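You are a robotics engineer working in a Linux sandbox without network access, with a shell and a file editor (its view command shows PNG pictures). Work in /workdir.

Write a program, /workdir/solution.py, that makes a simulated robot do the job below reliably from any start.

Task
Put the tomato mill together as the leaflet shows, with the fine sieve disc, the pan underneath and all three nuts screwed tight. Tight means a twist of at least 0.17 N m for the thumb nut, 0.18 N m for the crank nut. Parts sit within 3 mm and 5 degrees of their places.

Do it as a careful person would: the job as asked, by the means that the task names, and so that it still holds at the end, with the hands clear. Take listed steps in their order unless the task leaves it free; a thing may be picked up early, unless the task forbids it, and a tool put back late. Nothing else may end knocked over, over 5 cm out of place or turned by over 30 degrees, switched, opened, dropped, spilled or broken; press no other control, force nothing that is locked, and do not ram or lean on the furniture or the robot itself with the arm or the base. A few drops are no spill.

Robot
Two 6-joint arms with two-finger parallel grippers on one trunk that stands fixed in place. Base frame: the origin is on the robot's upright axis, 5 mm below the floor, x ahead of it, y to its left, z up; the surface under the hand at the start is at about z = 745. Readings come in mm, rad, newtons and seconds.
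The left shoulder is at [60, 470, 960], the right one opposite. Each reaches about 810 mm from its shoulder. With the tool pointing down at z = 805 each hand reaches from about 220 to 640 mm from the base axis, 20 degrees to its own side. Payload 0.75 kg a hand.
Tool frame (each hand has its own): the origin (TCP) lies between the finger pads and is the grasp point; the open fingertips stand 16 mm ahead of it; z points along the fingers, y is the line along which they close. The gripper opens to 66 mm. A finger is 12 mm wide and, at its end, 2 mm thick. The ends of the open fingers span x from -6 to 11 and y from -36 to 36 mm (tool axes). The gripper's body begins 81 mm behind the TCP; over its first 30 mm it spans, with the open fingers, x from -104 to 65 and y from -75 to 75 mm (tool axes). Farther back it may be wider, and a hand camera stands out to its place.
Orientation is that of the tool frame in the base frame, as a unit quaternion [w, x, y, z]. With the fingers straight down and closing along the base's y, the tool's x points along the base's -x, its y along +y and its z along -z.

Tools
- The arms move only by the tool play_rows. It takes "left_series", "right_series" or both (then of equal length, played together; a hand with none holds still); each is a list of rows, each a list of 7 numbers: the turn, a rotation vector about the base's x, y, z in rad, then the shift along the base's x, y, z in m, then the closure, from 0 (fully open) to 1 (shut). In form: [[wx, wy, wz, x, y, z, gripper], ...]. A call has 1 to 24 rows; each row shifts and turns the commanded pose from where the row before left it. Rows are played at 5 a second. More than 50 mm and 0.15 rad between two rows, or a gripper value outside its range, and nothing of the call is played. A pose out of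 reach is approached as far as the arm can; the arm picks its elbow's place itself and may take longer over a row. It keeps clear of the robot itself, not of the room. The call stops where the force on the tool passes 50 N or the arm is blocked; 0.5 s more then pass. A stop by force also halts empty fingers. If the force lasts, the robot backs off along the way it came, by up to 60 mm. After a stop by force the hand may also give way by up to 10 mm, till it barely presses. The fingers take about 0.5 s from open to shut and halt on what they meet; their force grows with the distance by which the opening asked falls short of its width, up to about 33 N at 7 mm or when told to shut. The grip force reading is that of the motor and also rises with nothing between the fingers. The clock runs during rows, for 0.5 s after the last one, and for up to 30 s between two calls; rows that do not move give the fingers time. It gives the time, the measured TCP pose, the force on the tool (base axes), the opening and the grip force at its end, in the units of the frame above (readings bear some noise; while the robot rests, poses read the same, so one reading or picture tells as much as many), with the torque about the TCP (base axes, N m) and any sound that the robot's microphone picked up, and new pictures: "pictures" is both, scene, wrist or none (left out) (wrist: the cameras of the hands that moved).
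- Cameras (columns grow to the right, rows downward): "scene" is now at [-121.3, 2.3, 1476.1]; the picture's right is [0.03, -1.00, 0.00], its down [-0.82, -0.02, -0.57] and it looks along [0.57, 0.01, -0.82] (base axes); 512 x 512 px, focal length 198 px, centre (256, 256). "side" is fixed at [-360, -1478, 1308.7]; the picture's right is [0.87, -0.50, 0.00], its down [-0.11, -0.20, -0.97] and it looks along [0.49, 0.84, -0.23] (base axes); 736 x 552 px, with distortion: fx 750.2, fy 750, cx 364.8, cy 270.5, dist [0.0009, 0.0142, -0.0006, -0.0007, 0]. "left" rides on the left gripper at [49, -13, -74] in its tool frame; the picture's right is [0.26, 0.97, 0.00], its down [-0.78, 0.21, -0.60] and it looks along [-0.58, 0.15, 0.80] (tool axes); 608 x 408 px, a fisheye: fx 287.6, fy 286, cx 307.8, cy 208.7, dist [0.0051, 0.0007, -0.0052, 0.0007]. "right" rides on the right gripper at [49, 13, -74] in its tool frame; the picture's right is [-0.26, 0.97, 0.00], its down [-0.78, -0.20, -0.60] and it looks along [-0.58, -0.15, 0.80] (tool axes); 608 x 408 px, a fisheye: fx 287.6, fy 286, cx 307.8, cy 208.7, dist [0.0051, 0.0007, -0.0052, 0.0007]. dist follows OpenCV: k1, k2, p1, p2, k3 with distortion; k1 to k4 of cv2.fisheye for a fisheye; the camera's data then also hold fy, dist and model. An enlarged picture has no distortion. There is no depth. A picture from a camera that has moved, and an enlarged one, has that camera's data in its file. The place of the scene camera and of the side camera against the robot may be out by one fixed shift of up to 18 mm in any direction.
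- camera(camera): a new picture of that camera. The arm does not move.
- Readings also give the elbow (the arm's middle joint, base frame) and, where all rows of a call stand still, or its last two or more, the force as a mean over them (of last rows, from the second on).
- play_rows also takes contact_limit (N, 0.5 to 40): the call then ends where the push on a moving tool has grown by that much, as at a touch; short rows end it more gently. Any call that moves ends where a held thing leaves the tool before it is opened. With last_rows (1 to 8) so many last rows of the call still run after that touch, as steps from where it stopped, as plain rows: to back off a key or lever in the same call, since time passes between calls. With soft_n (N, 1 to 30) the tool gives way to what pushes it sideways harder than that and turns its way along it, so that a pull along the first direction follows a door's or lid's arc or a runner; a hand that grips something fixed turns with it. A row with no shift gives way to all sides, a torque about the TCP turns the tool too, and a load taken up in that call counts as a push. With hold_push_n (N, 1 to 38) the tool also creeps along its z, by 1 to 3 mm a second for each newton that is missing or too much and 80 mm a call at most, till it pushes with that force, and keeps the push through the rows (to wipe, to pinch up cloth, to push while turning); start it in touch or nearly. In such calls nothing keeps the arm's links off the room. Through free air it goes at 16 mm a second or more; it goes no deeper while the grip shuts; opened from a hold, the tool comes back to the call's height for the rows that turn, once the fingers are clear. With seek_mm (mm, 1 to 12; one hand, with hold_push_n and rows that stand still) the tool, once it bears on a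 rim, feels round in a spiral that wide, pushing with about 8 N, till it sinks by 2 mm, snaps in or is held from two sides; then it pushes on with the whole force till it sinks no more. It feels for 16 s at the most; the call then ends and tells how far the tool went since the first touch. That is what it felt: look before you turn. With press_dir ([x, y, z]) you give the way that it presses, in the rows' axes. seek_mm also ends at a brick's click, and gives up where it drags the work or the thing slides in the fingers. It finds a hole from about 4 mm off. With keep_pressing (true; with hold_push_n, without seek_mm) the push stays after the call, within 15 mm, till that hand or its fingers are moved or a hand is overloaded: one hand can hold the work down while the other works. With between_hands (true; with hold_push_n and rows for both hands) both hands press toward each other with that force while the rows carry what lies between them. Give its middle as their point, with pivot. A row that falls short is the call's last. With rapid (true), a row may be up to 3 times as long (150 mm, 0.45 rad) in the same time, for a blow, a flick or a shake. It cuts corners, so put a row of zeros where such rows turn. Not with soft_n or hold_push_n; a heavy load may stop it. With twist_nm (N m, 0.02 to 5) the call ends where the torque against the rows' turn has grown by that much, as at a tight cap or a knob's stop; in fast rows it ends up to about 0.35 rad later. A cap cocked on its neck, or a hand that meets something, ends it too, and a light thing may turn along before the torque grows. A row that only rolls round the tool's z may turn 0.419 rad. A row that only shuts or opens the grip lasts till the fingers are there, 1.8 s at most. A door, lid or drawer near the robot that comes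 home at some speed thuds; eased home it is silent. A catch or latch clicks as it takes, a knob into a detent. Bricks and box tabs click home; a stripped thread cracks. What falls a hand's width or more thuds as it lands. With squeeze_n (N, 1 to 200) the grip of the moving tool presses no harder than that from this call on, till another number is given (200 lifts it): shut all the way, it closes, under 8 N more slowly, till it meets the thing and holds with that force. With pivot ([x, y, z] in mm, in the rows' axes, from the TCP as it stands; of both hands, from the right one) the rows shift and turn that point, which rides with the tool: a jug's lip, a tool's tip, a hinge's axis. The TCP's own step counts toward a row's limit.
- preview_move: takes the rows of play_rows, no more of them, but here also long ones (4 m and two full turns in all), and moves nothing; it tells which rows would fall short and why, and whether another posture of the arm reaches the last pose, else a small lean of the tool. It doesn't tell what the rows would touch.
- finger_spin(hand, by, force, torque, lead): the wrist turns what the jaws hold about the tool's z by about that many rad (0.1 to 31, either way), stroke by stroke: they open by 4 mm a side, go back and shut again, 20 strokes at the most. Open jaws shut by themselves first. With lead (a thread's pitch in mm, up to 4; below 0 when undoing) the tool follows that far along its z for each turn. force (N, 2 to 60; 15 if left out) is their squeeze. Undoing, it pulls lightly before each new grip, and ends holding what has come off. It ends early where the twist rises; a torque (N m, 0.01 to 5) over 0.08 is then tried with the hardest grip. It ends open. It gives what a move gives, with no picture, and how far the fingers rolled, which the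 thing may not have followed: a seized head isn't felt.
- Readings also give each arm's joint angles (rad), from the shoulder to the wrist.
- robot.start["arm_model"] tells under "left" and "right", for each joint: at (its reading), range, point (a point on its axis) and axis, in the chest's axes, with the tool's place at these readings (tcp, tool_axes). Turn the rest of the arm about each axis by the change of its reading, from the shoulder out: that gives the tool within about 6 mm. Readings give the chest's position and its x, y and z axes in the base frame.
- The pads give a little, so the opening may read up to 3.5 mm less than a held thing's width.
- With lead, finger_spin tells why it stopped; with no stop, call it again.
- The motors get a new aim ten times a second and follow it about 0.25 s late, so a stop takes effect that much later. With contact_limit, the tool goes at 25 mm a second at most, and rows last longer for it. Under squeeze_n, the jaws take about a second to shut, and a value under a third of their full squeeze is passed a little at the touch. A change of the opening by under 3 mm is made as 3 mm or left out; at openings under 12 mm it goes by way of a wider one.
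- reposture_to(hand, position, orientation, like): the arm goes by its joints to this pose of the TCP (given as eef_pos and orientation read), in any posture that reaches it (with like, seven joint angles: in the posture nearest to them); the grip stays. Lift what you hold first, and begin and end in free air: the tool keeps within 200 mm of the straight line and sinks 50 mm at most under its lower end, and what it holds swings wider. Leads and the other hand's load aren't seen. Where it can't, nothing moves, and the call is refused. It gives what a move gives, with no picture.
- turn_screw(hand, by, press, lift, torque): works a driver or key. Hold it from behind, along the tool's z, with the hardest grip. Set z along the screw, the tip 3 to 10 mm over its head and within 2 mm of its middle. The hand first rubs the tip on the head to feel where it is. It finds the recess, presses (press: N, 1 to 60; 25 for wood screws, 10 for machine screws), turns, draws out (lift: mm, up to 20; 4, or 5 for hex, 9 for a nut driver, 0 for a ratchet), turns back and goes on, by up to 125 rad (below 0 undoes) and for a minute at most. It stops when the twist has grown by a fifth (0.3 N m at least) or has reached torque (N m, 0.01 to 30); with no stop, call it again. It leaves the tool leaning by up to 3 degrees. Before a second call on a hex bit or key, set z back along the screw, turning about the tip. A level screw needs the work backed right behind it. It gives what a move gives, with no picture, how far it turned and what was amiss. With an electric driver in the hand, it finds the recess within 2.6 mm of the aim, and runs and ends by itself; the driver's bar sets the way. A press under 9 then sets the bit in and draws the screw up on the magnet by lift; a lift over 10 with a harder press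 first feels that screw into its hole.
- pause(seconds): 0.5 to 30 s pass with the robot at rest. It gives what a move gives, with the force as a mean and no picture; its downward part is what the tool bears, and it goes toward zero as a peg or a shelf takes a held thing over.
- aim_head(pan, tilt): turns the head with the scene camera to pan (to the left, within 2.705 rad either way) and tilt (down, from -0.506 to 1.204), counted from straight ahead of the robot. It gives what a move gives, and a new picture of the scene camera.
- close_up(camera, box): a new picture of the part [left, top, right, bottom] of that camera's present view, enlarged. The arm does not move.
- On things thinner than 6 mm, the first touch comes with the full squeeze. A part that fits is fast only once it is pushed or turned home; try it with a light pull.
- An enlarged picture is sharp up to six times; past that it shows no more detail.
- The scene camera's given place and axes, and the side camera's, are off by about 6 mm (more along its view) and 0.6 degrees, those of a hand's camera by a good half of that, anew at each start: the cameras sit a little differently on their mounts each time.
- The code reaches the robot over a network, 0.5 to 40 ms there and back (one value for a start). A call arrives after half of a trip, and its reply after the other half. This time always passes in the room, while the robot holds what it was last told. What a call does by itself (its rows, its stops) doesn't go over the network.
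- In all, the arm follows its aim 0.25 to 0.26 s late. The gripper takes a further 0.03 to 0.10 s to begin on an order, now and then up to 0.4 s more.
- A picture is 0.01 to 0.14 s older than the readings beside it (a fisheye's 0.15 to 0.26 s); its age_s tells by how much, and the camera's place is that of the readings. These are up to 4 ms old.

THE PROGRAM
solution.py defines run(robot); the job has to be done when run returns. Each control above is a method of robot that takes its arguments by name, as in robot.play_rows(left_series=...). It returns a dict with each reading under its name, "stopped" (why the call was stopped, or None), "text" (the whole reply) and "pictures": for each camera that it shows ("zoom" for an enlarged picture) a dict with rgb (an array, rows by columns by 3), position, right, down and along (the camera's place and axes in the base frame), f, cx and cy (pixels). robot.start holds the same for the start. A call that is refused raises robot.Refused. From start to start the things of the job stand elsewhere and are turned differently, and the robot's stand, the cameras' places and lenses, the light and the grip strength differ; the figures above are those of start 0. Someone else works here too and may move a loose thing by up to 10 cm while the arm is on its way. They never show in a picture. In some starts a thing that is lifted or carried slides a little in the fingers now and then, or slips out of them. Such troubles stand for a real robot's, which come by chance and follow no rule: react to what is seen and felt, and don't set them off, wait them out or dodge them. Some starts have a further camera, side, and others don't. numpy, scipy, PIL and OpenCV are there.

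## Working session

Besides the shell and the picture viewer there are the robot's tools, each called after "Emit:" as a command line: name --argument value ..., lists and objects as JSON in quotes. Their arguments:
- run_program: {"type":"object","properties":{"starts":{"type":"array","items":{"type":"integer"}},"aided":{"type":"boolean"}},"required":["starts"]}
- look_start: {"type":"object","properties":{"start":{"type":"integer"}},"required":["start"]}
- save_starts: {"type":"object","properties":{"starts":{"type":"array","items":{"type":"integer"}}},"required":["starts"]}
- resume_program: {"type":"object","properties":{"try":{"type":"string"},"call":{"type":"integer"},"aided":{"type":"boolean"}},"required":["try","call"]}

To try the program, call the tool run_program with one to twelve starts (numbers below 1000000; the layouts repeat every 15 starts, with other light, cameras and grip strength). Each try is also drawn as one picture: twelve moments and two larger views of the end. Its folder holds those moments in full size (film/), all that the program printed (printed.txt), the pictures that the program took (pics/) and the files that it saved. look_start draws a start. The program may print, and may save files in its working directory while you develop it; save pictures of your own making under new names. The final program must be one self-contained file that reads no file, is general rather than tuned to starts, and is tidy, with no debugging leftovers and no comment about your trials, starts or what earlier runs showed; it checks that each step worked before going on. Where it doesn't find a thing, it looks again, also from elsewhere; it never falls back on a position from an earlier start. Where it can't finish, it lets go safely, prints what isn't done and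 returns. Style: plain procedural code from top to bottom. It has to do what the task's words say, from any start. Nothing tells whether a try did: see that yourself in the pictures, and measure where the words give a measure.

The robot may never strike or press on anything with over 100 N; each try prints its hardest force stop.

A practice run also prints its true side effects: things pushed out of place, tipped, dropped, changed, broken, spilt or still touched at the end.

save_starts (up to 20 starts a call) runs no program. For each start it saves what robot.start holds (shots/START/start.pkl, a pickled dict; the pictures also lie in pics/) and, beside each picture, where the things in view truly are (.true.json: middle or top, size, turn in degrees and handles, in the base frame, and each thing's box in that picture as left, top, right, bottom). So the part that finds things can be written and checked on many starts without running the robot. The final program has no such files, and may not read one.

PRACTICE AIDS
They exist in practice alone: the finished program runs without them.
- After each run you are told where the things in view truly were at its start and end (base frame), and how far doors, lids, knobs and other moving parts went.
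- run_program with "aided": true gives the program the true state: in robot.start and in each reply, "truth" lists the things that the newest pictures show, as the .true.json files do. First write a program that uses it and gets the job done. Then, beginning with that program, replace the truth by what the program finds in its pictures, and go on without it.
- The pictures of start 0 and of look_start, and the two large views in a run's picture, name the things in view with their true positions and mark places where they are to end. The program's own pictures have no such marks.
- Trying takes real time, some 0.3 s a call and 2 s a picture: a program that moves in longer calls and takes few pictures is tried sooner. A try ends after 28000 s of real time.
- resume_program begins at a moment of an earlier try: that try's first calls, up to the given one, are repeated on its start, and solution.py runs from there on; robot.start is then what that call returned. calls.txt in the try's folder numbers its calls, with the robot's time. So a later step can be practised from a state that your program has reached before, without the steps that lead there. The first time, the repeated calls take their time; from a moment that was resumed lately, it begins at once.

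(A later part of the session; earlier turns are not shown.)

```bash
cd /workdir && cat src/70_steps.py src/80_run.py; cat dev/build.sh dev/full.py dev/res.sh dev/off.py dev/log.py dev/ed.py; ls dev runs | head -150
```

```text
# ---------------------------------------------------------------- the steps

def check_seat(cameras, name, seat, within=3.):
    """Looks whether the part that was let go sits in its place; if not, it counts as loose where it is."""
    T = see(cameras, name, seat() @ rz(yaw_of(inv(seat()) @ S['let go'][0][1])), LYING, 12 if name == 'pan' else 3, 2)
    miss = between(T, seat())
    print('  FITTED', name, ps(inv(S['mill']) @ T), miss[3:].round(1))  # DEV
    if norm(miss[3:]) > within or tilt_of(T) > 4 or (name == 'pan' and abs(miss[2]) > 0.05):
        S['loose'][name] = [T]
        raise Trouble('the %s does not sit in its place' % name)
    S['fitted'][name], S['let go'] = inv(S['mill']) @ T, []


def bring(hand, T):
    """Carries the held part to a pose over the mill, and looks at both."""
    travel(hand, eased(hand, holding_at(hand, T)), 215 + (tool(hand) - tool(hand) @ S['held'][hand])[2, 3])
    play(hand, [], rest=1)
    see_held(hand)
    see_mill(EYES[hand], angle=6 if hand == 'right' else 0)


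def fit_pan(hand='left'):
    """The pan would pivot in a grip on its handle. So it is carried by its wall, and then slid in by the handle."""
    def seat():
        return on_mill(9.6)

    def nose_up(x, angle=9.5):
        return S['mill'] @ shift(x - 48, 0, 0) @ ry(-angle) @ shift(48, 0, 0)

    T = find(hand, 'pan')
    x, y, _ = (inv(S['mill']) @ T)[:3, 3]
    if not (-170 < x < 30 and abs(y) < 25 and abs(yaw_of(inv(S['mill']) @ T)) < 15):
        pick_up(hand, 'pan', T, wall_grip(155, 51.3, 36, 7, 90), 2.5)
        T = S['mill'] @ shift(-145, 0, 0)
        travel(hand, holding_at(hand, raised(T, 14)), 130, 25)
        lower(hand, T)
        let_go(hand)
        move(hand, tool(hand) @ shift(0, 0, -50), speed=15)
    grip = grip_on('pan', 0, 45 if 'bar' in S['fitted'] else 15)
    approach(hand, T @ grip)
    S['let go'] = [('pan', T)]
    see_mill([hand], 6, 2)
    grasp(hand, 'pan', T, grip, GRIPS['pan'][1])
    S['width'][hand] = np.inf
    if (inv(S['mill']) @ T)[0, 3] < -100:
        move(hand, holding_at(hand, nose_up(-135)), speed=4)
        settle(hand, holding_at(hand, nose_up(-135)), 2, 1.5, 2)
        view = look_at(hand, 'pan', nose_up(-135), 10)
        score, tipped = scan([view], SHAPES['pan'], [nose_up(-135, angle) for angle in range(15)], 5, 1)
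        print('  tipped', view['id'], round(score, 2), ps(inv(S['mill']) @ tipped), gap(hand))  # DEV
        truth('catch pan')  # DEV
        if tilt_of(tipped) < 5.5:
            S['loose']['pan'] = [nose_up(-135, 0)]
            raise Trouble("the pan's nose did not come up")
        move(hand, holding_at(hand, nose_up(-75)), speed=8)
        move(hand, *[holding_at(hand, seat() @ shift(x, 0, 2)) for x in (-40, -8)], speed=6)
    S['loose']['pan'] = [seat()]
    move(hand, holding_at(hand, raised(seat(), 2)), speed=3)
    settle(hand, holding_at(hand, raised(seat(), 1)), height=2, point=S['held'][hand][:3, 3])
    let_go(hand, 60)
    move(hand, tool(hand) @ shift(40, 0, -50), speed=12, rest=1)
    truth('pan', 'frame')  # DEV
    see_mill([hand])
    check_seat([hand], 'pan', seat, 1.8)


def fit_part(name, hand, seat, free):
    """Lowers a part onto its seat, from a height at which it is free of all that guides it."""
    def turned_seat(height=0):
        return raised(facing(hand, name, seat(), inv(S['held'][hand])), height)

    if hand == 'right':
        watch()
    take(hand, name, seat(), free)
    bring(hand, turned_seat(free + 18))
    if name == 'crank':
        rotor = see(HANDS, 'rotor', S['mill'] @ S['fitted']['rotor'], [0.5, 0.5, 5, 1, 1, 0.3], 1, 20)
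        S['fitted']['rotor'] = inv(S['mill']) @ rotor
    S['loose'][name] = [turned_seat()]
    insert(hand, turned_seat, free, 4)
    let_go(hand, 50)
    move(hand, raised(tool(hand), 45), speed=12, rest=1)
    if hand == 'left':
        park(hand)
        see_mill(['scene'])
        watch()
        hover(on_mill(120))
    else:
        see_mill(HANDS)
    check_seat(HANDS, name, seat)


def over(T, hand='right'):
    """The upright tool round a nut or hub, rolled as it is now."""
    return tool_pose(T[:3, 3] + 19 * UP, heading_of(tool(hand)))


def hover(T, hand='right'):
    jaws(hand, 50)
    pose = tool_pose(T[:3, 3] + 55 * UP, bearing(T[:3, 3] - SHOULDER[hand]))
    travel(hand, eased(hand, pose), 0 if norm((pose - tool(hand))[:2, 3]) < 20 else OVER_ALL)
    play(hand, [], rest=1)
    see_mill(HANDS)


def turn_crank(hand='right'):
    """Turns the crank by its hub till the knob is almost at the front, where the left hand can take it."""
    watch()
    for _ in range(4):
        hover(on_part('crank', 0))
        T = see(HANDS, 'crank', on_part('crank', 0), [0.3, 0.3, 5, 1, 1, 0.5], 1, 180 if S['attempt'] else 24)
        S['fitted']['crank'] = inv(S['mill']) @ T
        angle = wrap(yaw_of(S['fitted']['crank']) + 14)
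        if abs(angle) < 6:
            return
        move(hand, over(raised(T, 38)), speed=10)
        roll(hand, -np.radians(angle) / 2)
        jaws(hand, 36)
        move(hand, over(raised(T, 3)), speed=8)
        settle(hand, over(raised(T, 3)))
        jaws(hand, 0, 20)
        S['fitted']['crank'] = S['fitted']['crank'] @ rz(-angle)
        roll(hand, joints(hand)[5] + np.radians(angle), 0.15, twist_nm=0.25)
        let_go(hand)
    raise Trouble('the crank does not turn to the front')


def hold_back(name, hand='left'):
    """Keeps the work from turning along with a nut: holds the crank's knob, or presses on the mill's rim."""
    grip = S['mill'] @ tool_pose(np.array([-63, 0, 177 if name == 'crank nut' else 168]) * S['scale'], 0, 78, 180)
    move(hand, raised(grip @ shift(0, 0, -120), 35), straight=False)
    move(hand, grip @ shift(0, 0, -50), grip, speed=12)
    settle(hand, grip, 1.5, 2, 2)
    if name != 'crank nut':
        move(hand, raised(grip, -35), speed=4, touching=True)
        print('  pressed', ps(inv(S['mill']) @ tool(hand)), S['now']['left_ft_force'])  # DEV
    elif abs(jaws(hand, 0, 15) - 20 * S['scale']) > 4:
        raise Trouble("the fingers did not get round the crank's knob")


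def start_nut(name, tip, hand='right'):
    """Sets a nut on the tip of its thread and gives its pose there."""
    take(hand, name, tip())
    grip = inv(S['held'][hand])
    bring(hand, raised(facing(hand, name, tip(), grip), 35))
    top = facing(hand, name, see(HANDS, 'tip', tip(), [0.01, 0.01, 0.01, 2, 2, 1]), grip)
    insert(hand, lambda: raised(top, -4.8), 14, 2.8)
    T = tool(hand) @ S['held'][hand]
    let_go(hand, 42)
    return shift(T[:3, 3])


def nut_on(name, tip):
    """The pose of the nut on a thread, or None if the thread is bare."""
    hover(tip())
    views = [look_at(camera, name, raised(tip(), -8), 15) for camera in HANDS]
    T = scan(views, SHAPES[name], [raised(tip(), -depth) for depth in range(3, 14)], 3, 0.75, in_the_way(name))[1]
    found, T = fit(views, SHAPES[name], T, [0.1, 0.1, 0.1, 3, 3, 1], in_the_way(name))
    print('  nut on', round(found, 2), ps(inv(S['mill']) @ T))  # DEV
    return T if found > 0.55 else None


def grip_nut(name, T, hand='right'):
    """Rolls the open hand back round a nut and grips it lightly. Sightings from opposite sides give its middle."""
    let_go(hand, 42)
    middles = []
    for angle in (np.pi - 2.75, -2.75):
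        roll(hand, angle)
        views = [look_at(camera, name, T, 12) for camera in (hand, 'left')]
        T = measure(views, name, scan(views[:1], SHAPES[name], [T], 10, 0.6)[1], [0.1, 0.1, 0.1, 3, 3, 1], least=0.5)
        middles.append(T[:3, 3])
    T = shift(np.mean(middles, 0))
    settle(hand, over(T), 0.5, 1.5, point=(0, 0, 10), tries=5)
    jaws(hand, 0, 14)
    return T


def tighten(hand='right'):
    """Twists with the hardest grip, till the wrist reads ample torque or the fingers have slid round the nut.
    Gives the torque that was kept up."""
    jaws(hand, 0)
    start, torques = joints(hand)[5], [0, 0]
    while joints(hand)[5] < start + 0.5 and min(torques[-2:]) < 0.3 and torques[-1] < 0.37 and len(torques) < 45:
        play(hand, [joints(hand) + S['lag'][hand] + [0, 0, 0, 0, 0, 0.012 if torques[-1] > 0.15 else 0.02]])
        torques.append(S['now'][hand + '_wrist_torque'][2])
    print('  TIGHTEN', torques[2:], round(joints(hand)[5] - start, 3), gap(hand))  # DEV
    print('TIGHT', sorted(torques)[-3:], round(joints(hand)[5] - start, 2))  # DEV
    return max(sorted(torques)[-2], torques[-1] - 0.07)


def fit_nut(name, tip, seat, hand='right'):
    """Starts a nut on its thread, screws it down stroke by stroke and tightens it."""
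    watch()
    T = nut_on(name, tip) if S['attempt'] and hand not in S['held'] else None
    if T is None:
        T = start_nut(name, tip)
    move(hand, over(T), speed=8)
    save_state('set%d' % S['done'])  # DEV
    hold_back(name)
    resisted, left, wanted = False, np.inf, 0.28
    for _ in range(20):
        T = grip_nut(name, T)
        before, left = left, (T - seat())[2, 3]
        resisted = resisted or left > before - 0.3
        print('  left', round(left, 1), gap(hand), gap('left'))  # DEV
        if resisted and left < 1.5:
            torque = tighten()
            if torque >= wanted:
                break
            if torque > 0.17:
                wanted = max(wanted - 0.03, 0.22)
                continue
        firm = resisted and left >= 1.5
        if resisted:
            jaws(hand, 0, 200 if firm else 14)
        nudge(hand, -inv(jacobian(hand, (0, 0, 0)))[:, 5] * [0, 1, 1, 0, 0, 0])
        resisted = not roll(hand, 2.8, 0.3 if left > 2.2 else 0.12, twist_nm=0.16 if firm else 0.08)
        T = raised(T, 0 if resisted else -0.9)
    else:
        raise Trouble('the %s does not come tight' % name)
    let_go(hand, 50)
    move(hand, eased(hand, raised(tool(hand), 40)), speed=12)
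    let_go('left', 66)
    move('left', raised(tool('left'), 10), raised(tool('left') @ shift(0, 0, -90), 10), speed=15, rest=1)
    see_mill(HANDS, 20, 16)
    S['let go'] = [(name, seat())]
    check_seat(HANDS, name, seat)


def crank_seat():
    """On the rotor's square, in the quarter turn that suits the right arm."""
    seat = on_part('rotor', 79)
    return seat @ rz(90 * round(wrap(45 - yaw_of(seat)) / 90))


STEPS = (
    ('mill within reach', fetch_mill),
    ('pan', fit_pan),
    ('fine sieve disc', lambda: fit_part('disc', 'left', lambda: on_mill(75.3), 14)),
    ('rotor', lambda: fit_part('rotor', 'right', lambda: on_part('disc', 3.6), 26)),
    ('spring', lambda: fit_part('spring', 'right', lambda: raised(on_part('rotor', 75), -41 * S['scale']), 78)),
    ('cross bar', lambda: fit_part('bar', 'right', lambda: on_mill(145.7), 42)),
    ('first thumb nut', lambda: fit_nut('thumb nut', lambda: on_mill(164.4, -STUD), lambda: on_mill(153.2, -STUD))),
    ('second thumb nut', lambda: fit_nut('thumb nut', lambda: on_mill(164.4, STUD), lambda: on_mill(153.2, STUD))),
    ('crank', lambda: fit_part('crank', 'right', crank_seat, 31)),
    ('knob to the front', turn_crank),
    ('crank nut', lambda: fit_nut('crank nut', lambda: on_part('crank', 22), lambda: on_part('crank', 11.7))),
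)


def persist(step):
    """Tries a step several times, drawing back and looking afresh after each failure."""
    for S['attempt'] in range(7):
        try:
            if S['attempt']:
                if S['attempt'] % 3 == 0:
                    clear_away()
                park('right')
                park('left')
                find_mill()
            fetch_mill()
            return step()
        except Trouble as trouble:
            print('Trying again, as %s.' % trouble)
            save_state('trouble%d_%d' % (S['done'], S['attempt']))  # DEV
            if S['attempt'] >= globals().get('PATIENCE', 9): break  # DEV
    raise Trouble('a step failed again and again')


def run(robot):
    S.update(scale=1.02, missed=0, stops=0, done=0, loose={}, fitted={}, held={}, holding={}, width={})
    S.update({'taken from': {}, 'let go': []})
    try:
        if 'BLOB' in globals(): load_state(robot)  # DEV
        else:  # DEV
            take_stock(calibrate(robot))
        for _, step in STEPS[S['done']:globals().get('LAST')]:
            save_state(str(S['done']))  # DEV
            persist(step)
            S['done'] += 1
    except Trouble as trouble:
        print('Giving up, as %s. Not done: %s.' % (trouble, ', '.join(name for name, _ in STEPS[S['done']:])))
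    for _ in range(3):
        try:
            return clear_away()
        except Trouble as trouble:
            print('While clearing away, %s.' % trouble)
#!/bin/sh
# usage: dev/build.sh mainfile  (mainfile defines main(robot))
cd /workdir
(cat src/[1-8]*.py; echo "np.set_printoptions(precision=3,suppress=True,linewidth=200)"; cat dev/devtools.py "$@" dev/log.py) > solution.py
python3 -m py_compile solution.py
main=run
PATIENCE=3
#!/bin/sh
# usage: dev/res.sh RUN STATE MAINFILE : build a program that resumes from a saved state
cd /workdir
python3 - "$1" "$2" <<'P' > /tmp/blob.py
import sys,base64,pickle,glob
r,s=sys.argv[1].split('_');f='/workdir/runs/%03d_start%s/state_%s.pkl'%(int(r),s,sys.argv[2]);b=open(f,'rb').read()
print('BLOB=%r'%base64.b64encode(b).decode());print(f,'call',pickle.loads(b)['call'],file=sys.stderr)
P
dev/build.sh /tmp/blob.py "$3"
import glob,pickle,sys,json
sys.path.insert(0,'/workdir/dev')
for _f in sorted(glob.glob('/workdir/src/[1-8]*.py')): exec(compile(open(_f).read(),_f,'exec'))
from plot import plot,grid
np.set_printoptions(precision=2,suppress=True,linewidth=170)
def rundir(run): return run if '/' in run else glob.glob('/workdir/runs/%03d_start%s'%(int(run.split('_')[0]),run.split('_')[1]))[0]
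def views(run,state='end',load=True,keep=True):
    run=rundir(run)
    S.update(pickle.load(open(run+'/state_%s.pkl'%state,'rb')))
    V=pickle.load(open(run+'/views.pkl','rb'))
    files=sorted(glob.glob(run+'/pics/*_zoom.png'),key=lambda f:int(f.split('/')[-1].split('_')[0]))
    own=sorted(glob.glob(run+'/v_*.jpg'))
    if own: files=own
    for v,f in zip(V,files):
        v['file']=f
        if not keep or v['call']<52: v['place']=camera_place(v['camera'],v['given'])
        if load: v['rgb']=cv2.imread(f)[...,::-1].copy()
    if len(files)!=len(V): print('files',len(files),'views',len(V))
    return V
def ps(T):
    return '[%.1f %.1f %.1f yaw %.1f tilt %.1f (%.1f %.1f)]'%(*T[:3,3],yaw_of(T),tilt_of(T),*np.degrees(T[:2,2]))
def tile(v,im=None,size=400,text=''):
    im=(v['rgb'] if im is None else im)[...,::-1]
    if v['camera']!='scene': im=im[::-1,::-1]
    im=cv2.resize(np.ascontiguousarray(im),(size,size),interpolation=cv2.INTER_AREA if size<im.shape[0] else cv2.INTER_CUBIC)
    cv2.putText(im,'%s %s %s %s'%(v.get('id',''),v['camera'][0],v.get('tag',''),text),(3,14),0,0.45,(255,255,0),1)
    return im
def draw(v,items,size=500,text='',others=()):
    k=size/len(v['rgb']);im=cv2.resize(v['rgb'],(size,size),interpolation=cv2.INTER_AREA if k<1 else cv2.INTER_CUBIC)
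    for n,(shape,T) in enumerate(items):
        if isinstance(shape,str): shape=SHAPES[shape]
        P,D=outline(v,shape,T,others)
        for p in (project(v,apply(sized(T),P))+0.5)*k-0.5:
            if abs(p).max()<5000: cv2.circle(im,tuple(np.round(p*16).astype(int)),12,[(0,255,0),(0,255,255),(255,0,255)][n%3],-1,cv2.LINE_AA,4)
    return tile(v,im,size,text)
NAMES={'mill frame':'frame','catch pan':'pan','fine sieve disc':'disc','paddle rotor':'rotor','coil spring':'spring','cross bar':'bar','crank':'crank','thumb nut':'thumb nut','crank nut':'crank nut'}
def true_T(t,s=1):
    n=NAMES[t['name']]
    return shift(*t['centre'][:2],t['foot_top_z'][0])@rz(t['yaw']+90)@shift({'pan':37.5,'crank':29}.get(n,0)*s,0,0)
def truths(start):
    seen={}
    for f in glob.glob(f'/workdir/shots/{start%15}/pics/*.true.json'):
        for t in json.load(open(f))['things']: seen[(t['name'],tuple(t['centre']))]=t
    return list(seen.values())
def stitched(tiles):
    return dict(tiles[0], rgb=np.vstack([np.hstack([t['rgb'] for t in row]) for row in (tiles[:3], tiles[3:6])]))
def log(run): return pickle.load(open(rundir(run)+'/log.pkl','rb'))
import pickle as _pk, time as _tm
class _Log:
    def __init__(s, robot):
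        s._r=robot; s.start=robot.start; s.Refused=robot.Refused; s.log=[('start',{},s._strip(robot.start))]; s.n=0
    def _strip(s,r):
        d={k:v for k,v in r.items() if k!='pictures'}
        d['pictures']={c:{k:v for k,v in p.items() if k!='rgb'} for c,p in (r.get('pictures') or {}).items()}
        return d
    def __getattr__(s,name):
        f=getattr(s._r,name)
        def g(**kw):
            s.n+=1
            try:
                r=f(**kw)
            except s.Refused as e:
                s.log.append((name,kw,{'refused':str(e)})); raise
            s.log.append((name,kw,s._strip(r)))
            return r
        return g
    def save(s):
        _pk.dump(s.log,open('log.pkl','wb'))
def run(robot):
    R=_Log(robot)
    t=_tm.time()
    try:
        main(R)
    finally:
        R.save(); save_views(); save_state("end"); print('real',round(_tm.time()-t),'cpu',round(_tm.process_time()))
def sub(f,a,b):
    f='/workdir/src/'+f;s=open(f).read();assert a in s,(f,a);open(f,'w').write(s.replace(a,b,1))
def block(f,start,end,new):
    f='/workdir/src/'+f;s=open(f).read();i=s.index(start);j=s.index(end,i) if end else len(s);open(f,'w').write(s[:i]+new+s[j:])
dev:
base0.py
build.sh
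caltest.py
data.py
devtools.py
dims.py
dry.py
e1.py
e10.py
e11.py
e2.py
e3.py
e4.py
e5.py
e6.py
e7.py
e8.py
e9.py
ed.py
fitkin.py
fric.py
full.py
kin.py
kin0.py
lags.py
lay.py
log.py
low.py
mont.py
nuts.py
off.py
ortho.py
plot.py
recal.py
rel.py
res.sh
sfm.py
show.py
shows.py
stock.py
tab.py
tq.py
trace.py

runs:
002_start1
003_start0
004_start0
005_start0
005_start15
006_start0
007_start1
007_start2
008_start0
008_start13
008_start6
009_start0
009_start5
010_start0
010_start1
010_start2
010_start3
010_start4
010_start5
010_start6
010_start7
011_start0
012_start0
013_start0
014_start0
015_start0
016_start0
017_start0
018_start0
019_start0
020_start0
021_start0
022_start0
022_start1
022_start2
022_start3
022_start4
022_start5
023_start0
023_start2
023_start7
024_start2
024_start4
024_start7
025_start0
025_start2
025_start4
025_start7
026_start10
026_start12
026_start13
026_start8
026_start9
027_start12
028_start10
028_start11
028_start12
028_start13
028_start14
028_start5
028_start6
028_start8
029_start6
030_start5
```

```bash
cd /workdir && cat dev/devtools.py dev/dry.py dev/shows.py dev/stock.py; df -h /workdir | tail -1; du -sh runs
```

```text
import pickle as _pk
_VIEWS=[]
_snap=snap
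def snap(camera,box):
    v=_snap(camera,box)
    v['id']=len(_VIEWS)
    _VIEWS.append({k:(a.copy() if hasattr(a,'copy') else a) for k,a in v.items() if k!='rgb'}|{'call':S['robot'].n,'tag':S.get('tag',''),'fits':[]})
    cv2.imwrite('v_%03d.jpg'%v['id'],v['rgb'][...,::-1],[cv2.IMWRITE_JPEG_QUALITY,97,cv2.IMWRITE_JPEG_SAMPLING_FACTOR,cv2.IMWRITE_JPEG_SAMPLING_FACTOR_444])
    return v
_fit=fit
def fit(views,shape,T,*a,**k):
    f,N=_fit(views,shape,T,*a,**k)
    name=([n for n in SHAPES if SHAPES[n] is shape]+['?'])[0]
    for v in views:
        if v['rgb'].shape[1]<1000: _VIEWS[v['id']]['fits'].append((name,T,N,f))
    return f,N
def save_state(name):
    _pk.dump({k:v for k,v in S.items() if k not in('robot','lens','now')}|{'now':{k:v for k,v in S['now'].items() if k!='pictures'},'lens':{c:{a:(b if a!='rgb' else b.shape) for a,b in p.items()} for c,p in S['lens'].items()},'call':S['robot'].n},open('state_%s.pkl'%name,'wb'))
def save_views():
    _pk.dump(_VIEWS,open('views.pkl','wb'))
def load_state(robot,blob=None):
    import base64
    S.update(_pk.loads(base64.b64decode(blob or BLOB)));S['robot']=robot;robot.n=S['call']
    if S.pop('tried',None) is not None: S['done']+=1
    for p in S['lens'].values(): p['rgb']=np.zeros(p['rgb'],'u1')
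    if 'left_eef_pos' in robot.start: S['now']=robot.start
def ps(T):
    return '[%.1f %.1f %.1f yaw %.1f tilt %.1f %.1f]'%(*T[:3,3],yaw_of(T),*np.degrees(T[:2,2]))
def truth(*names):
    for t in S['robot'].camera(camera='scene').get('truth',[]):
        if any(n in t['name'] for n in names): print('   TRUE',t['name'],t['centre'],t.get('yaw',0)+90,t.get('tilt'),t['foot_top_z'])
def trace(*a):
    print(S['robot'].n,*a,file=open('trace.txt','a'))
_print=print
def print(*a,**k):
    if 'file' in k: return _print(*a,**k)
    _print(S['robot'].n if 'robot' in S else '',*a,file=open('trace.txt','a'),**k)
    _print(S['robot'].n if 'robot' in S else '',*a,file=open('out.txt','a'),**k)
    if not (a and str(a[0]).startswith('  ')): _print(*a,**k)
# dry run: perfect robot, perfect vision; catches code errors and reach problems
import io,contextlib
exec(open('/workdir/dev/off.py').read())
def save_state(*a):pass
trace=truth=save_state
W=[0];EXT={}
class R:
    class Refused(Exception):pass
    def __init__(s): s.P={h:parked(h) for h in HANDS};s.g=dict.fromkeys(HANDS,66.);s.start=s.read();s.n=0
    def read(s,stopped=None):
        d={'stopped':stopped,'text':''}
        for h in HANDS:
            x,y,z,w=Rotation.from_matrix(s.P[h][:3,:3]).as_quat()
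            d.update({h+'_eef_pos':s.P[h][:3,3],h+'_orientation':[w,x,y,z],h+'_finger_gap':s.g[h],h+'_ft_force':[0,0,0],h+'_wrist_torque':[0,0,.4]})
        return d
    def play_rows(s,**k):
        s.n+=1
        for h in HANDS:
            for r in k.get(h+'_series',[]):
                assert len(k[h+'_series'])<=24
                if 'twist_nm' in k and k['twist_nm']<.2 and sys._getframe(4).f_locals.get('left',9)<1.2: return s.read('torque')
                s.P[h]=stepped(s.P[h],np.array(r[:6])*[1,1,1,1e3,1e3,1e3]);q=inverse(h,s.P[h])
                if q[2]<.35 or abs(q[5])>3 or q[4]<.25 or q[4]>2.2 or abs(q[3])>2.4: EXT[(S['done'],h)]=q.round(2)
                if r[6]<1: s.g[h]=66*(1-r[6])
                elif 'squeeze_n' in k:
                    f=sys._getframe(4);n=f.f_code.co_name
                    s.g[h]=f.f_locals['width'] if n in('grasp','slide_mill') else 21
        return s.read()
def look(c,p,r): return {"id":0,"place":shift(0,0,2000)}
def find_mill(): pass
def scan(v,sh,poses,*a): return 1,poses[len(poses)//2]
def fit(v,sh,T,*a,**k): return .9,(raised(T,-1.5) if sh is SHAPES['pan'] and norm((T-S['mill'])[:2,3])<5 else T)
PATIENCE=0
_cg=choose_grip;G=[]
def choose_grip(hand,name,T,seat,free):
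    g=_cg(hand,name,T,seat,free);G.append('%s %d %.2f'%(name[:2]+name[-1],round(180-tilt_of(g)),joints_for(hand,T@g)[2]));return g

_lower=lower
def lower(h,T): _lower(h,T);move(h,holding_at(h,T));return 0
for st in map(int,sys.argv[1:] or range(15)):
    def calibrate(robot):
        S.update(robot=robot,now=robot.start,closure=dict.fromkeys(HANDS,0.),base=dict.fromkeys(CAMERAS,np.eye(4)),offsets=dict.fromkeys(HANDS,np.zeros(6)),lag={h:np.zeros(6) for h in HANDS})
    def take_stock(v):
        for t in truths(st):
            if t['name'] in NAMES: S['loose'].setdefault(NAMES[t['name']],[]).append(true_T(t))
        S['mill']=S['loose']['frame'][0];S['table']=S['mill'][2,3]
    slack=lambda q:np.zeros((2,6))
    EXT.clear();r=R();b=io.StringIO()
    with contextlib.redirect_stdout(b): run(r)
    print(st,' | '.join(G));G.clear()
    if EXT or 'Try' in b.getvalue(): print(st,r.n,[l for l in b.getvalue().split('\n') if l[:3] in('Try','Whi')],EXT)
# usage: shows.py SIZE COLS RUN:id,id,... RUN:id...   (draws the last fit of each shape in these views)
exec(open('/workdir/dev/off.py').read())
ims=[]
for a in sys.argv[3:]:
    r,ids=a.split(':');V=views(r,load=False,keep=True)
    for i in map(int,ids.split(',')):
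        v=V[i];v['rgb']=cv2.imread(v['file'])[...,::-1].copy();F={n:(N,f) for n,T,N,f in v['fits'] if n!='?'}
        ims.append(draw(v,[(n,F[n][0]) for n in F],int(sys.argv[1]),r+' c%d '%v['call']+' '.join('%s %.2f'%(n,F[n][1]) for n in F)))
grid(ims,int(sys.argv[2]))
# usage: stock.py RUN... : offline test of the search on the survey picture
exec(open('/workdir/dev/off.py').read())
import time,os
_print=print
def print(*a,**k):
    if not str(a[0]).startswith('  '): _print(*a,**k)
names=os.environ.get('N','frame,pan,disc,bar,rotor,spring,thumb nut,crank,crank nut').split(',')
for r in sys.argv[1:]:
    V=views(r,'0' if os.path.exists(rundir(r)+'/state_0.pkl') else 'end',load=False)
    st=int(r.split('_')[1])
    tiles=[v for v in V if v['camera']=='scene'][:6]
    for v in tiles: v['rgb']=cv2.imread(v['file'])[...,::-1].copy()
    w=stitched(tiles)
    S.setdefault('scale',1.02);w.setdefault('hands',[])
    for name in names:
        TT=[true_T(t) for t in truths(st) if NAMES.get(t['name'])==name]
        t0=time.time()
        seen=search(w,name,standing(name,range(-32,33,8) if name=='frame' else range(-16,17,8)))
        good=[(s,T) for s,T in seen if min(norm((T-X)[:2,3]) for X in TT)<12];bad=[(s,T) for s,T in seen if min(norm((T-X)[:2,3]) for X in TT)>=12]
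        def d(s,T):
            looks_amiss(w,name,T);return '%.2f %s'%(s,S['looks'])
        print(r,name,'%.1fs'%(time.time()-t0),'|',*[d(*g) for g in good],'| false',*[d(*b)+str(b[1][:2,3].astype(int)) for b in bad[:1]])
/dev/vda        252G  4.4G   77G   6% /
2.9G	runs
```

```bash
cd /workdir && dev/build.sh dev/full.py && cp -r src /tmp/src_v31
```

```text
(no output)
```

Emit:
run_program --starts '[0,1,2,3,4,6,7,11,12,13]' --aided true

```text
start 0: the program ran to its end; ended at 1229 s after 874 calls; force stops 0; side effects: none; picture: runs/031_start0/film.png
truly, at the start (base frame, mm): mill frame middle [499.0, 21.0, 828.0], turned -89.0 degrees; catch pan middle [554.0, 367.0, 778.0], turned -89.0 degrees; fine sieve disc middle [475.0, 216.0, 765.0], turned -89.0 degrees; paddle rotor middle [616.0, -200.0, 809.0], turned -99.0 degrees; coil spring middle [619.0, -335.0, 771.0], turned -99.0 degrees; cross bar middle [510.0, -236.0, 768.0], turned -99.0 degrees; crank middle [578.0, -290.0, 774.0], turned -99.0 degrees; thumb nut middle [460.0, -156.0, 761.0], turned -99.0 degrees; thumb nut middle [449.0, -222.0, 761.0], turned -99.0 degrees; crank nut middle [438.0, -292.0, 763.0], turned -99.0 degrees; crank board middle [542.0, -241.0, 758.0], turned -99.0 degrees
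truly, at the end (base frame, mm): mill frame middle [288.0, -48.0, 828.0], turned 178.0 degrees; catch pan middle [289.0, -12.0, 776.0], turned 178.0 degrees; fine sieve disc middle [288.0, -48.0, 829.0], turned -131.0 degrees; paddle rotor middle [288.0, -47.0, 875.0], turned -58.0 degrees; coil spring middle [288.0, -47.0, 874.0], turned -48.0 degrees; cross bar middle [288.0, -47.0, 895.0], turned 179.0 degrees; crank middle [580.0, -289.0, 774.0], turned -99.0 degrees; thumb nut middle [200.0, -45.0, 906.0], turned 172.0 degrees; thumb nut middle [362.0, -178.0, 752.0], turned -172.0 degrees; crank nut middle [440.0, -291.0, 763.0], turned -99.0 degrees; checked towel middle [517.0, -588.0, 767.0], its own corners [[489.0, -580.0, 746.0], [610.0, -531.0, 746.0], [622.0, -621.0, 746.0], [375.0, -690.0, 746.0]], 23% lying open; pan board middle [541.0, 292.0, 750.0], turned -89.0 degrees
Trying again, as the pan does not sit in its place.
TIGHT [0.31, 0.33, 0.35] 0.22
Trying again, as the thumb nut does not sit in the fingers as it should.
Trying again, as the thumb nut is not where it was expected.
Trying again, as the thumb nut cannot be taken as it lies.
Trying again, as the thumb nut cannot be taken as it lies.
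Giving up, as a step failed again and again. Not done: second thumb nut, crank, knob to the front, crank nut.
real 3350 cpu 175

start 1: the program ran to its end; ended at 1491 s after 1187 calls; force stops 0; side effects: none; picture: runs/031_start1/film.png
truly, at the start (base frame, mm): mill frame middle [609.0, 85.0, 830.0], turned -84.0 degrees; catch pan middle [565.0, 436.0, 778.0], turned -86.0 degrees; fine sieve disc middle [487.0, 281.0, 765.0], turned -86.0 degrees; paddle rotor middle [621.0, -135.0, 811.0], turned -95.0 degrees; coil spring middle [633.0, -271.0, 773.0], turned -95.0 degrees; cross bar middle [516.0, -178.0, 770.0], turned -95.0 degrees; crank middle [588.0, -228.0, 775.0], turned -95.0 degrees; thumb nut middle [461.0, -101.0, 763.0], turned -95.0 degrees; thumb nut middle [455.0, -168.0, 763.0], turned -95.0 degrees; crank nut middle [448.0, -240.0, 764.0], turned -95.0 degrees; crank board middle [550.0, -182.0, 760.0], turned -95.0 degrees
truly, at the end (base frame, mm): mill frame middle [291.0, -48.0, 830.0], turned -180.0 degrees; catch pan middle [290.0, -10.0, 777.0], turned -180.0 degrees; fine sieve disc middle [291.0, -49.0, 832.0], turned -131.0 degrees; paddle rotor middle [291.0, -48.0, 878.0], turned 176.0 degrees; coil spring middle [291.0, -48.0, 877.0], turned -177.0 degrees; cross bar middle [292.0, -48.0, 898.0], turned -180.0 degrees; crank middle [292.0, -19.0, 926.0], turned 178.0 degrees; thumb nut middle [379.0, -47.0, 909.0], turned 161.0 degrees; thumb nut middle [203.0, -48.0, 909.0], turned 179.0 degrees; crank nut middle [291.0, -48.0, 927.0], turned -161.0 degrees; checked towel middle [578.0, -519.0, 769.0], its own corners [[549.0, -513.0, 747.0], [668.0, -457.0, 747.0], [684.0, -547.0,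 747.0], [442.0, -629.0, 748.0]], 23% lying open; pan board middle [554.0, 360.0, 751.0], turned -86.0 degrees
Trying again, as the pan is not where it was expected.
TIGHT [0.29, 0.32, 0.34] 0.1
TIGHT [0.29, 0.31, 0.32] 0.13
TIGHT [0.29, 0.3, 0.31] 0.24
real 4881 cpu 121

start 2: the program ran to its end; ended at 1543 s after 1202 calls; force stops 0; side effects: none; picture: runs/031_start2/film.png
truly, at the start (base frame, mm): mill frame middle [585.0, 72.0, 816.0], turned -92.0 degrees; catch pan middle [546.0, 431.0, 766.0], turned -86.0 degrees; fine sieve disc middle [469.0, 276.0, 753.0], turned -86.0 degrees; paddle rotor middle [627.0, -131.0, 798.0], turned -81.0 degrees; coil spring middle [672.0, -258.0, 760.0], turned -81.0 degrees; cross bar middle [538.0, -198.0, 757.0], turned -81.0 degrees; crank middle [619.0, -228.0, 763.0], turned -81.0 degrees; thumb nut middle [466.0, -138.0, 750.0], turned -81.0 degrees; thumb nut middle [476.0, -204.0, 750.0], turned -81.0 degrees; crank nut middle [488.0, -274.0, 752.0], turned -81.0 degrees; crank board middle [571.0, -193.0, 747.0], turned -81.0 degrees; pan board middle [535.0, 355.0, 739.0], turned -86.0 degrees; coarse sieve disc middle [613.0, 285.0, 755.0], turned -86.0 degrees; checked towel middle [558.0, -524.0, 756.0], its own corners [[529.0, -518.0, 735.0], [648.0, -462.0, 735.0], [664.0, -551.0, 735.0], [421.0, -633.0, 735.0]], 23% lying open
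truly, at the end (base frame, mm): mill frame middle [290.0, -53.0, 816.0], turned 177.0 degrees; catch pan middle [291.0, -16.0, 765.0], turned 177.0 degrees; fine sieve disc middle [289.0, -53.0, 818.0], turned -139.0 degrees; paddle rotor middle [288.0, -53.0, 864.0], turned 167.0 degrees; coil spring middle [288.0, -54.0, 862.0], turned 161.0 degrees; cross bar middle [289.0, -54.0, 884.0], turned 177.0 degrees; crank middle [293.0, -25.0, 911.0], turned 171.0 degrees; thumb nut middle [203.0, -49.0, 894.0], turned -123.0 degrees; thumb nut middle [376.0, -57.0, 894.0], turned -131.0 degrees; crank nut middle [288.0, -53.0, 911.0], turned -106.0 degrees; checked towel middle [558.0, -524.0, 756.0], its own corners [[529.0, -518.0, 735.0], [648.0, -462.0, 735.0], [664.0, -551.0, 735.0], [421.0, -633.0, 735.0]], 23% lying open; pan board middle [535.0, 355.0, 739.0], turned -86.0 degrees
Trying again, as the disc is not where it was expected.
TIGHT [0.31, 0.31, 0.37] 0.13
TIGHT [0.09, 0.09, 0.09] 0.51
TIGHT [0.28, 0.3, 0.3] 0.06
TIGHT [0.31, 0.34, 0.34] 0.24
real 5190 cpu 112

start 3: the program ran to its end; ended at 1396 s after 1095 calls; force stops 0; side effects: none; picture: runs/031_start3/film.png
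truly, at the start (base frame, mm): mill frame middle [519.0, 35.0, 818.0], turned -90.0 degrees; catch pan middle [561.0, 381.0, 766.0], turned -90.0 degrees; fine sieve disc middle [475.0, 242.0, 753.0], turned -90.0 degrees; paddle rotor middle [567.0, -179.0, 799.0], turned -89.0 degrees; coil spring middle [593.0, -313.0, 761.0], turned -89.0 degrees; cross bar middle [467.0, -233.0, 758.0], turned -89.0 degrees; crank middle [544.0, -275.0, 763.0], turned -89.0 degrees; thumb nut middle [404.0, -162.0, 751.0], turned -89.0 degrees; thumb nut middle [405.0, -229.0, 751.0], turned -89.0 degrees; crank nut middle [406.0, -301.0, 752.0], turned -89.0 degrees; crank board middle [501.0, -233.0, 748.0], turned -89.0 degrees; coarse sieve disc middle [618.0, 241.0, 755.0], turned -90.0 degrees; pan board middle [546.0, 311.0, 739.0], turned -90.0 degrees
truly, at the end (base frame, mm): mill frame middle [288.0, -39.0, 818.0], turned -177.0 degrees; catch pan middle [285.0, -2.0, 765.0], turned -177.0 degrees; fine sieve disc middle [289.0, -39.0, 819.0], turned -131.0 degrees; paddle rotor middle [288.0, -39.0, 866.0], turned -58.0 degrees; coil spring middle [288.0, -40.0, 865.0], turned -49.0 degrees; cross bar middle [288.0, -39.0, 886.0], turned -177.0 degrees; crank middle [543.0, -280.0, 763.0], turned -93.0 degrees; thumb nut middle [200.0, -43.0, 897.0], turned -11.0 degrees; thumb nut middle [376.0, -35.0, 897.0], turned 6.0 degrees; crank nut middle [406.0, -301.0, 752.0], turned -89.0 degrees; checked towel middle [509.0, -568.0, 757.0], its own corners [[481.0, -560.0, 736.0], [603.0, -512.0, 736.0], [613.0, -602.0, 736.0], [366.0, -668.0, 736.0]], 23% lying open; pan board middle [546.0, 311.0, 739.0], turned -90.0 degrees
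Trying again, as the pan does not sit in its place.
Trying again, as the pan does not sit in its place.
Trying again, as the pan does not sit in its place.
TIGHT [0.29, 0.32, 0.32] 0.27
TIGHT [0.28, 0.3, 0.3] 0.21
Trying again, as the crank does not sit in the fingers as it should.
Trying again, as the crank does not sit in the fingers as it should.
Trying again, as the crank does not sit in the fingers as it should.
Trying again, as the crank is not where it was expected.
Giving up, as a step failed again and again. Not done: crank, knob to the front, crank nut.
real 4051 cpu 146

start 4: the program ran to its end; ended at 1367 s after 1085 calls; force stops 0; side effects: none; picture: runs/031_start4/film.png
truly, at the start (base frame, mm): mill frame middle [618.0, 81.0, 823.0], turned -104.0 degrees; catch pan middle [629.0, 423.0, 772.0], turned -96.0 degrees; fine sieve disc middle [538.0, 290.0, 759.0], turned -96.0 degrees; paddle rotor middle [613.0, -138.0, 804.0], turned -91.0 degrees; coil spring middle [634.0, -271.0, 766.0], turned -91.0 degrees; cross bar middle [512.0, -189.0, 763.0], turned -91.0 degrees; crank middle [587.0, -233.0, 769.0], turned -91.0 degrees; thumb nut middle [452.0, -117.0, 756.0], turned -91.0 degrees; thumb nut middle [451.0, -183.0, 756.0], turned -91.0 degrees; crank nut middle [449.0, -254.0, 758.0], turned -91.0 degrees; crank board middle [545.0, -189.0, 753.0], turned -91.0 degrees; checked towel middle [484.0, -517.0, 762.0], its own corners [[457.0, -506.0, 741.0], [583.0, -471.0, 741.0], [584.0, -562.0, 741.0], [331.0, -602.0, 741.0]], 23% lying open
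truly, at the end (base frame, mm): mill frame middle [288.0, -48.0, 823.0], turned 179.0 degrees; catch pan middle [288.0, -10.0, 771.0], turned 179.0 degrees; fine sieve disc middle [289.0, -47.0, 824.0], turned -142.0 degrees; paddle rotor middle [289.0, -47.0, 870.0], turned -60.0 degrees; coil spring middle [289.0, -47.0, 869.0], turned -53.0 degrees; cross bar middle [289.0, -47.0, 890.0], turned 179.0 degrees; crank middle [262.0, -62.0, 916.0], turned -60.0 degrees; thumb nut middle [201.0, -46.0, 900.0], turned 161.0 degrees; thumb nut middle [376.0, -50.0, 900.0], turned 85.0 degrees; crank nut middle [449.0, -254.0, 758.0], turned -91.0 degrees; checked towel middle [484.0, -517.0, 762.0], its own corners [[457.0, -506.0, 741.0], [583.0, -471.0, 741.0], [584.0, -562.0, 741.0], [331.0, -602.0, 741.0]], 23% lying open
Trying again, as the pan does not sit in its place.
TIGHT [0.31, 0.32, 0.35] 0.45
TIGHT [0.31, 0.35, 0.36] 0.4
Trying again, as the crank does not sit in its place.
Trying again, as the frame is not where it was expected.
Trying again, as the crank does not sit in its place.
Trying again, as the frame is not where it was expected.
Giving up, as a step failed again and again. Not done: crank, knob to the front, crank nut.
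real 4174 cpu 125

start 6: the program ran to its end; ended at 614 s after 421 calls; force stops 0; side effects: none; picture: runs/031_start6/film.png
truly, at the start (base frame, mm): mill frame middle [572.0, 63.0, 821.0], turned -85.0 degrees; catch pan middle [559.0, 423.0, 770.0], turned -86.0 degrees; fine sieve disc middle [488.0, 265.0, 757.0], turned -86.0 degrees; paddle rotor middle [624.0, -128.0, 802.0], turned -79.0 degrees; coil spring middle [674.0, -254.0, 764.0], turned -79.0 degrees; cross bar middle [536.0, -199.0, 761.0], turned -79.0 degrees; crank middle [619.0, -226.0, 767.0], turned -79.0 degrees; thumb nut middle [461.0, -142.0, 754.0], turned -79.0 degrees; thumb nut middle [474.0, -207.0, 754.0], turned -79.0 degrees; crank nut middle [489.0, -277.0, 756.0], turned -79.0 degrees; pan board middle [550.0, 346.0, 743.0], turned -86.0 degrees; coarse sieve disc middle [625.0, 274.0, 759.0], turned -86.0 degrees
truly, at the end (base frame, mm): mill frame middle [267.0, -10.0, 821.0], turned -169.0 degrees; catch pan middle [559.0, 423.0, 770.0], turned -86.0 degrees; fine sieve disc middle [488.0, 265.0, 757.0], turned -86.0 degrees; paddle rotor middle [624.0, -128.0, 802.0], turned -79.0 degrees; coil spring middle [674.0, -254.0, 764.0], turned -79.0 degrees; cross bar middle [536.0, -199.0, 761.0], turned -79.0 degrees; crank middle [619.0, -226.0, 767.0], turned -79.0 degrees; thumb nut middle [461.0, -142.0, 754.0], turned -79.0 degrees; thumb nut middle [474.0, -207.0, 754.0], turned -79.0 degrees; crank nut middle [489.0, -277.0, 756.0], turned -79.0 degrees; checked towel middle [579.0, -534.0, 760.0], its own corners [[550.0, -528.0, 739.0], [668.0, -471.0, 739.0], [685.0, -560.0, 739.0], [443.0, -644.0, 739.0]], 23% lying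 open; pan board middle [550.0, 346.0, 743.0], turned -86.0 degrees
Trying again, as the right arm stopped: stopped in row 22 (right hand): the held thing left the tool; the commanded pose is now the measured one.
Trying again, as the right arm stopped: stopped in row 13 (right hand): the arm was blocked; the commanded pose is now the measured one.
Trying again, as the mill could not be brought within reach.
Trying again, as the mill could not be brought within reach.
Giving up, as a step failed again and again. Not done: mill within reach, pan, fine sieve disc, rotor, spring, cross bar, first thumb nut, second thumb nut, crank, knob to the front, crank nut.
real 1403 cpu 144

start 7: the program ran to its end; ended at 1623 s after 1243 calls; force stops 0; side effects: none; picture: runs/031_start7/film.png
truly, at the start (base frame, mm): mill frame middle [491.0, 132.0, 821.0], turned -80.0 degrees; catch pan middle [461.0, 503.0, 770.0], turned -77.0 degrees; fine sieve disc middle [414.0, 330.0, 757.0], turned -77.0 degrees; paddle rotor middle [634.0, -29.0, 802.0], turned -77.0 degrees; coil spring middle [686.0, -153.0, 765.0], turned -77.0 degrees; cross bar middle [548.0, -102.0, 761.0], turned -77.0 degrees; crank middle [631.0, -127.0, 767.0], turned -77.0 degrees; thumb nut middle [473.0, -46.0, 755.0], turned -77.0 degrees; thumb nut middle [487.0, -111.0, 755.0], turned -77.0 degrees; crank nut middle [503.0, -180.0, 756.0], turned -77.0 degrees; pan board middle [465.0, 423.0, 743.0], turned -77.0 degrees; coarse sieve disc middle [552.0, 361.0, 759.0], turned -77.0 degrees
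truly, at the end (base frame, mm): mill frame middle [282.0, -39.0, 821.0], turned -179.0 degrees; catch pan middle [280.0, -3.0, 769.0], turned -178.0 degrees; fine sieve disc middle [282.0, -40.0, 822.0], turned -130.0 degrees; paddle rotor middle [282.0, -38.0, 868.0], turned 176.0 degrees; coil spring middle [282.0, -39.0, 867.0], turned 173.0 degrees; cross bar middle [282.0, -38.0, 888.0], turned -179.0 degrees; crank middle [283.0, -8.0, 915.0], turned 179.0 degrees; thumb nut middle [369.0, -37.0, 898.0], turned -7.0 degrees; thumb nut middle [195.0, -40.0, 898.0], turned 70.0 degrees; crank nut middle [282.0, -37.0, 916.0], turned 74.0 degrees; pan board middle [465.0, 423.0, 743.0], turned -77.0 degrees; coarse sieve disc middle [552.0, 361.0, 759.0], turned -77.0 degrees; checked towel middle [626.0, -442.0, 761.0], its own corners [[597.0, -441.0, 740.0], [705.0, -367.0, 740.0], [735.0, -453.0, 740.0], [509.0, -572.0, 740.0]], 23% lying open
Trying again, as the fingers did not get round the thumb nut.
TIGHT [0.26, 0.3, 0.31] 0.12
TIGHT [0.3, 0.3, 0.34] 0.12
TIGHT [0.3, 0.31, 0.32] 0.08
real 5337 cpu 117

start 11: the program ran to its end; ended at 1480 s after 1150 calls; force stops 0; side effects: none; picture: runs/031_start11/film.png
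truly, at the start (base frame, mm): mill frame middle [589.0, -2.0, 825.0], turned -93.0 degrees; catch pan middle [594.0, 345.0, 774.0], turned -92.0 degrees; fine sieve disc middle [508.0, 196.0, 761.0], turned -92.0 degrees; paddle rotor middle [580.0, -213.0, 806.0], turned -97.0 degrees; coil spring middle [589.0, -348.0, 768.0], turned -97.0 degrees; cross bar middle [474.0, -253.0, 765.0], turned -97.0 degrees; crank middle [545.0, -305.0, 771.0], turned -97.0 degrees; thumb nut middle [421.0, -175.0, 758.0], turned -97.0 degrees; thumb nut middle [413.0, -242.0, 758.0], turned -97.0 degrees; crank nut middle [405.0, -313.0, 760.0], turned -97.0 degrees; crank board middle [508.0, -257.0, 755.0], turned -97.0 degrees
truly, at the end (base frame, mm): mill frame middle [288.0, -51.0, 825.0], turned 176.0 degrees; catch pan middle [292.0, -14.0, 773.0], turned 176.0 degrees; fine sieve disc middle [288.0, -52.0, 826.0], turned -133.0 degrees; paddle rotor middle [288.0, -51.0, 873.0], turned 167.0 degrees; coil spring middle [288.0, -51.0, 871.0], turned 178.0 degrees; cross bar middle [289.0, -51.0, 893.0], turned 176.0 degrees; crank middle [292.0, -23.0, 920.0], turned 172.0 degrees; thumb nut middle [201.0, -45.0, 903.0], turned 131.0 degrees; thumb nut middle [376.0, -58.0, 903.0], turned 113.0 degrees; crank nut middle [288.0, -51.0, 921.0], turned 151.0 degrees; checked towel middle [510.0, -608.0, 764.0], its own corners [[482.0, -599.0, 743.0], [606.0, -556.0, 743.0], [612.0, -646.0, 743.0], [363.0, -703.0, 743.0]], 23% lying open; crank board middle [509.0, -258.0, 755.0], turned -96.0 degrees
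Trying again, as the pan is not where it was expected.
Trying again, as the frame is not where it was expected.
TIGHT [0.28, 0.32, 0.32] 0.05
TIGHT [0.27, 0.31, 0.32] 0.16
TIGHT [0.31, 0.31, 0.32] 0.27
real 4790 cpu 127

start 12: the program ran to its end; ended at 1447 s after 1113 calls; force stops 0; side effects: none; picture: runs/031_start12/film.png
truly, at the start (base frame, mm): mill frame middle [637.0, 63.0, 833.0], turned -92.0 degrees; catch pan middle [625.0, 417.0, 780.0], turned -94.0 degrees; fine sieve disc middle [526.0, 277.0, 767.0], turned -94.0 degrees; paddle rotor middle [614.0, -142.0, 814.0], turned -92.0 degrees; coil spring middle [634.0, -280.0, 775.0], turned -92.0 degrees; cross bar middle [509.0, -192.0, 771.0], turned -92.0 degrees; crank middle [586.0, -239.0, 777.0], turned -92.0 degrees; thumb nut middle [448.0, -116.0, 764.0], turned -92.0 degrees; thumb nut middle [446.0, -185.0, 764.0], turned -92.0 degrees; crank nut middle [443.0, -258.0, 766.0], turned -92.0 degrees; crank board middle [544.0, -193.0, 762.0], turned -92.0 degrees
truly, at the end (base frame, mm): mill frame middle [303.0, -49.0, 833.0], turned -175.0 degrees; catch pan middle [301.0, -9.0, 779.0], turned -176.0 degrees; fine sieve disc middle [302.0, -49.0, 835.0], turned -135.0 degrees; paddle rotor middle [303.0, -48.0, 882.0], turned 180.0 degrees; coil spring middle [303.0, -48.0, 881.0], turned -170.0 degrees; cross bar middle [304.0, -48.0, 903.0], turned -175.0 degrees; crank middle [302.0, -18.0, 931.0], turned -179.0 degrees; thumb nut middle [393.0, -41.0, 914.0], turned -78.0 degrees; thumb nut middle [213.0, -56.0, 914.0], turned -32.0 degrees; crank nut middle [303.0, -47.0, 932.0], turned -30.0 degrees; checked towel middle [507.0, -529.0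, 770.0], its own corners [[479.0, -520.0, 749.0], [605.0, -481.0, 749.0], [608.0, -571.0, 749.0], [357.0, -619.0, 749.0]], 23% lying open
Trying again, as the frame is not where it was expected.
TIGHT [0.3, 0.33, 0.34] 0.16
TIGHT [0.34, 0.35, 0.37] 0.12
TIGHT [0.29, 0.31, 0.32] 0.05
real 4612 cpu 109

start 13: the program ran to its end; ended at 1661 s after 1307 calls; force stops 0; side effects: none; picture: runs/031_start13/film.png
truly, at the start (base frame, mm): mill frame middle [616.0, 108.0, 831.0], turned -89.0 degrees; catch pan middle [600.0, 460.0, 779.0], turned -92.0 degrees; fine sieve disc middle [509.0, 317.0, 766.0], turned -92.0 degrees; paddle rotor middle [606.0, -100.0, 812.0], turned -86.0 degrees; coil spring middle [640.0, -234.0, 773.0], turned -86.0 degrees; cross bar middle [508.0, -160.0, 770.0], turned -86.0 degrees; crank middle [588.0, -199.0, 776.0], turned -86.0 degrees; thumb nut middle [440.0, -91.0, 763.0], turned -86.0 degrees; thumb nut middle [444.0, -159.0, 763.0], turned -86.0 degrees; crank nut middle [449.0, -232.0, 765.0], turned -86.0 degrees; crank board middle [542.0, -158.0, 760.0], turned -86.0 degrees
truly, at the end (base frame, mm): mill frame middle [296.0, -43.0, 831.0], turned -177.0 degrees; catch pan middle [295.0, -5.0, 778.0], turned -178.0 degrees; fine sieve disc middle [296.0, -45.0, 833.0], turned -136.0 degrees; paddle rotor middle [296.0, -44.0, 880.0], turned 178.0 degrees; coil spring middle [296.0, -44.0, 879.0], turned -177.0 degrees; cross bar middle [296.0, -44.0, 901.0], turned -177.0 degrees; crank middle [295.0, -13.0, 928.0], turned -177.0 degrees; thumb nut middle [207.0, -48.0, 911.0], turned -99.0 degrees; thumb nut middle [386.0, -39.0, 911.0], turned 170.0 degrees; crank nut middle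 [296.0, -42.0, 930.0], turned -149.0 degrees; checked towel middle [520.0, -490.0, 769.0], its own corners [[492.0, -482.0, 748.0], [615.0, -438.0, 748.0], [622.0, -528.0, 748.0], [373.0, -586.0, 748.0]], 23% lying open; pan board middle [582.0, 387.0, 752.0], turned -92.0 degrees
TIGHT [0.29, 0.32, 0.36] 0.3
TIGHT [0.22, 0.23, 0.26] 0.51
TIGHT [0.29, 0.33, 0.33] 0.04
Trying again, as the crank is not where it was expected.
TIGHT [0.11, 0.11, 0.12] 0.51
TIGHT [0.3, 0.33, 0.36] 0.07
real 5388 cpu 120
```

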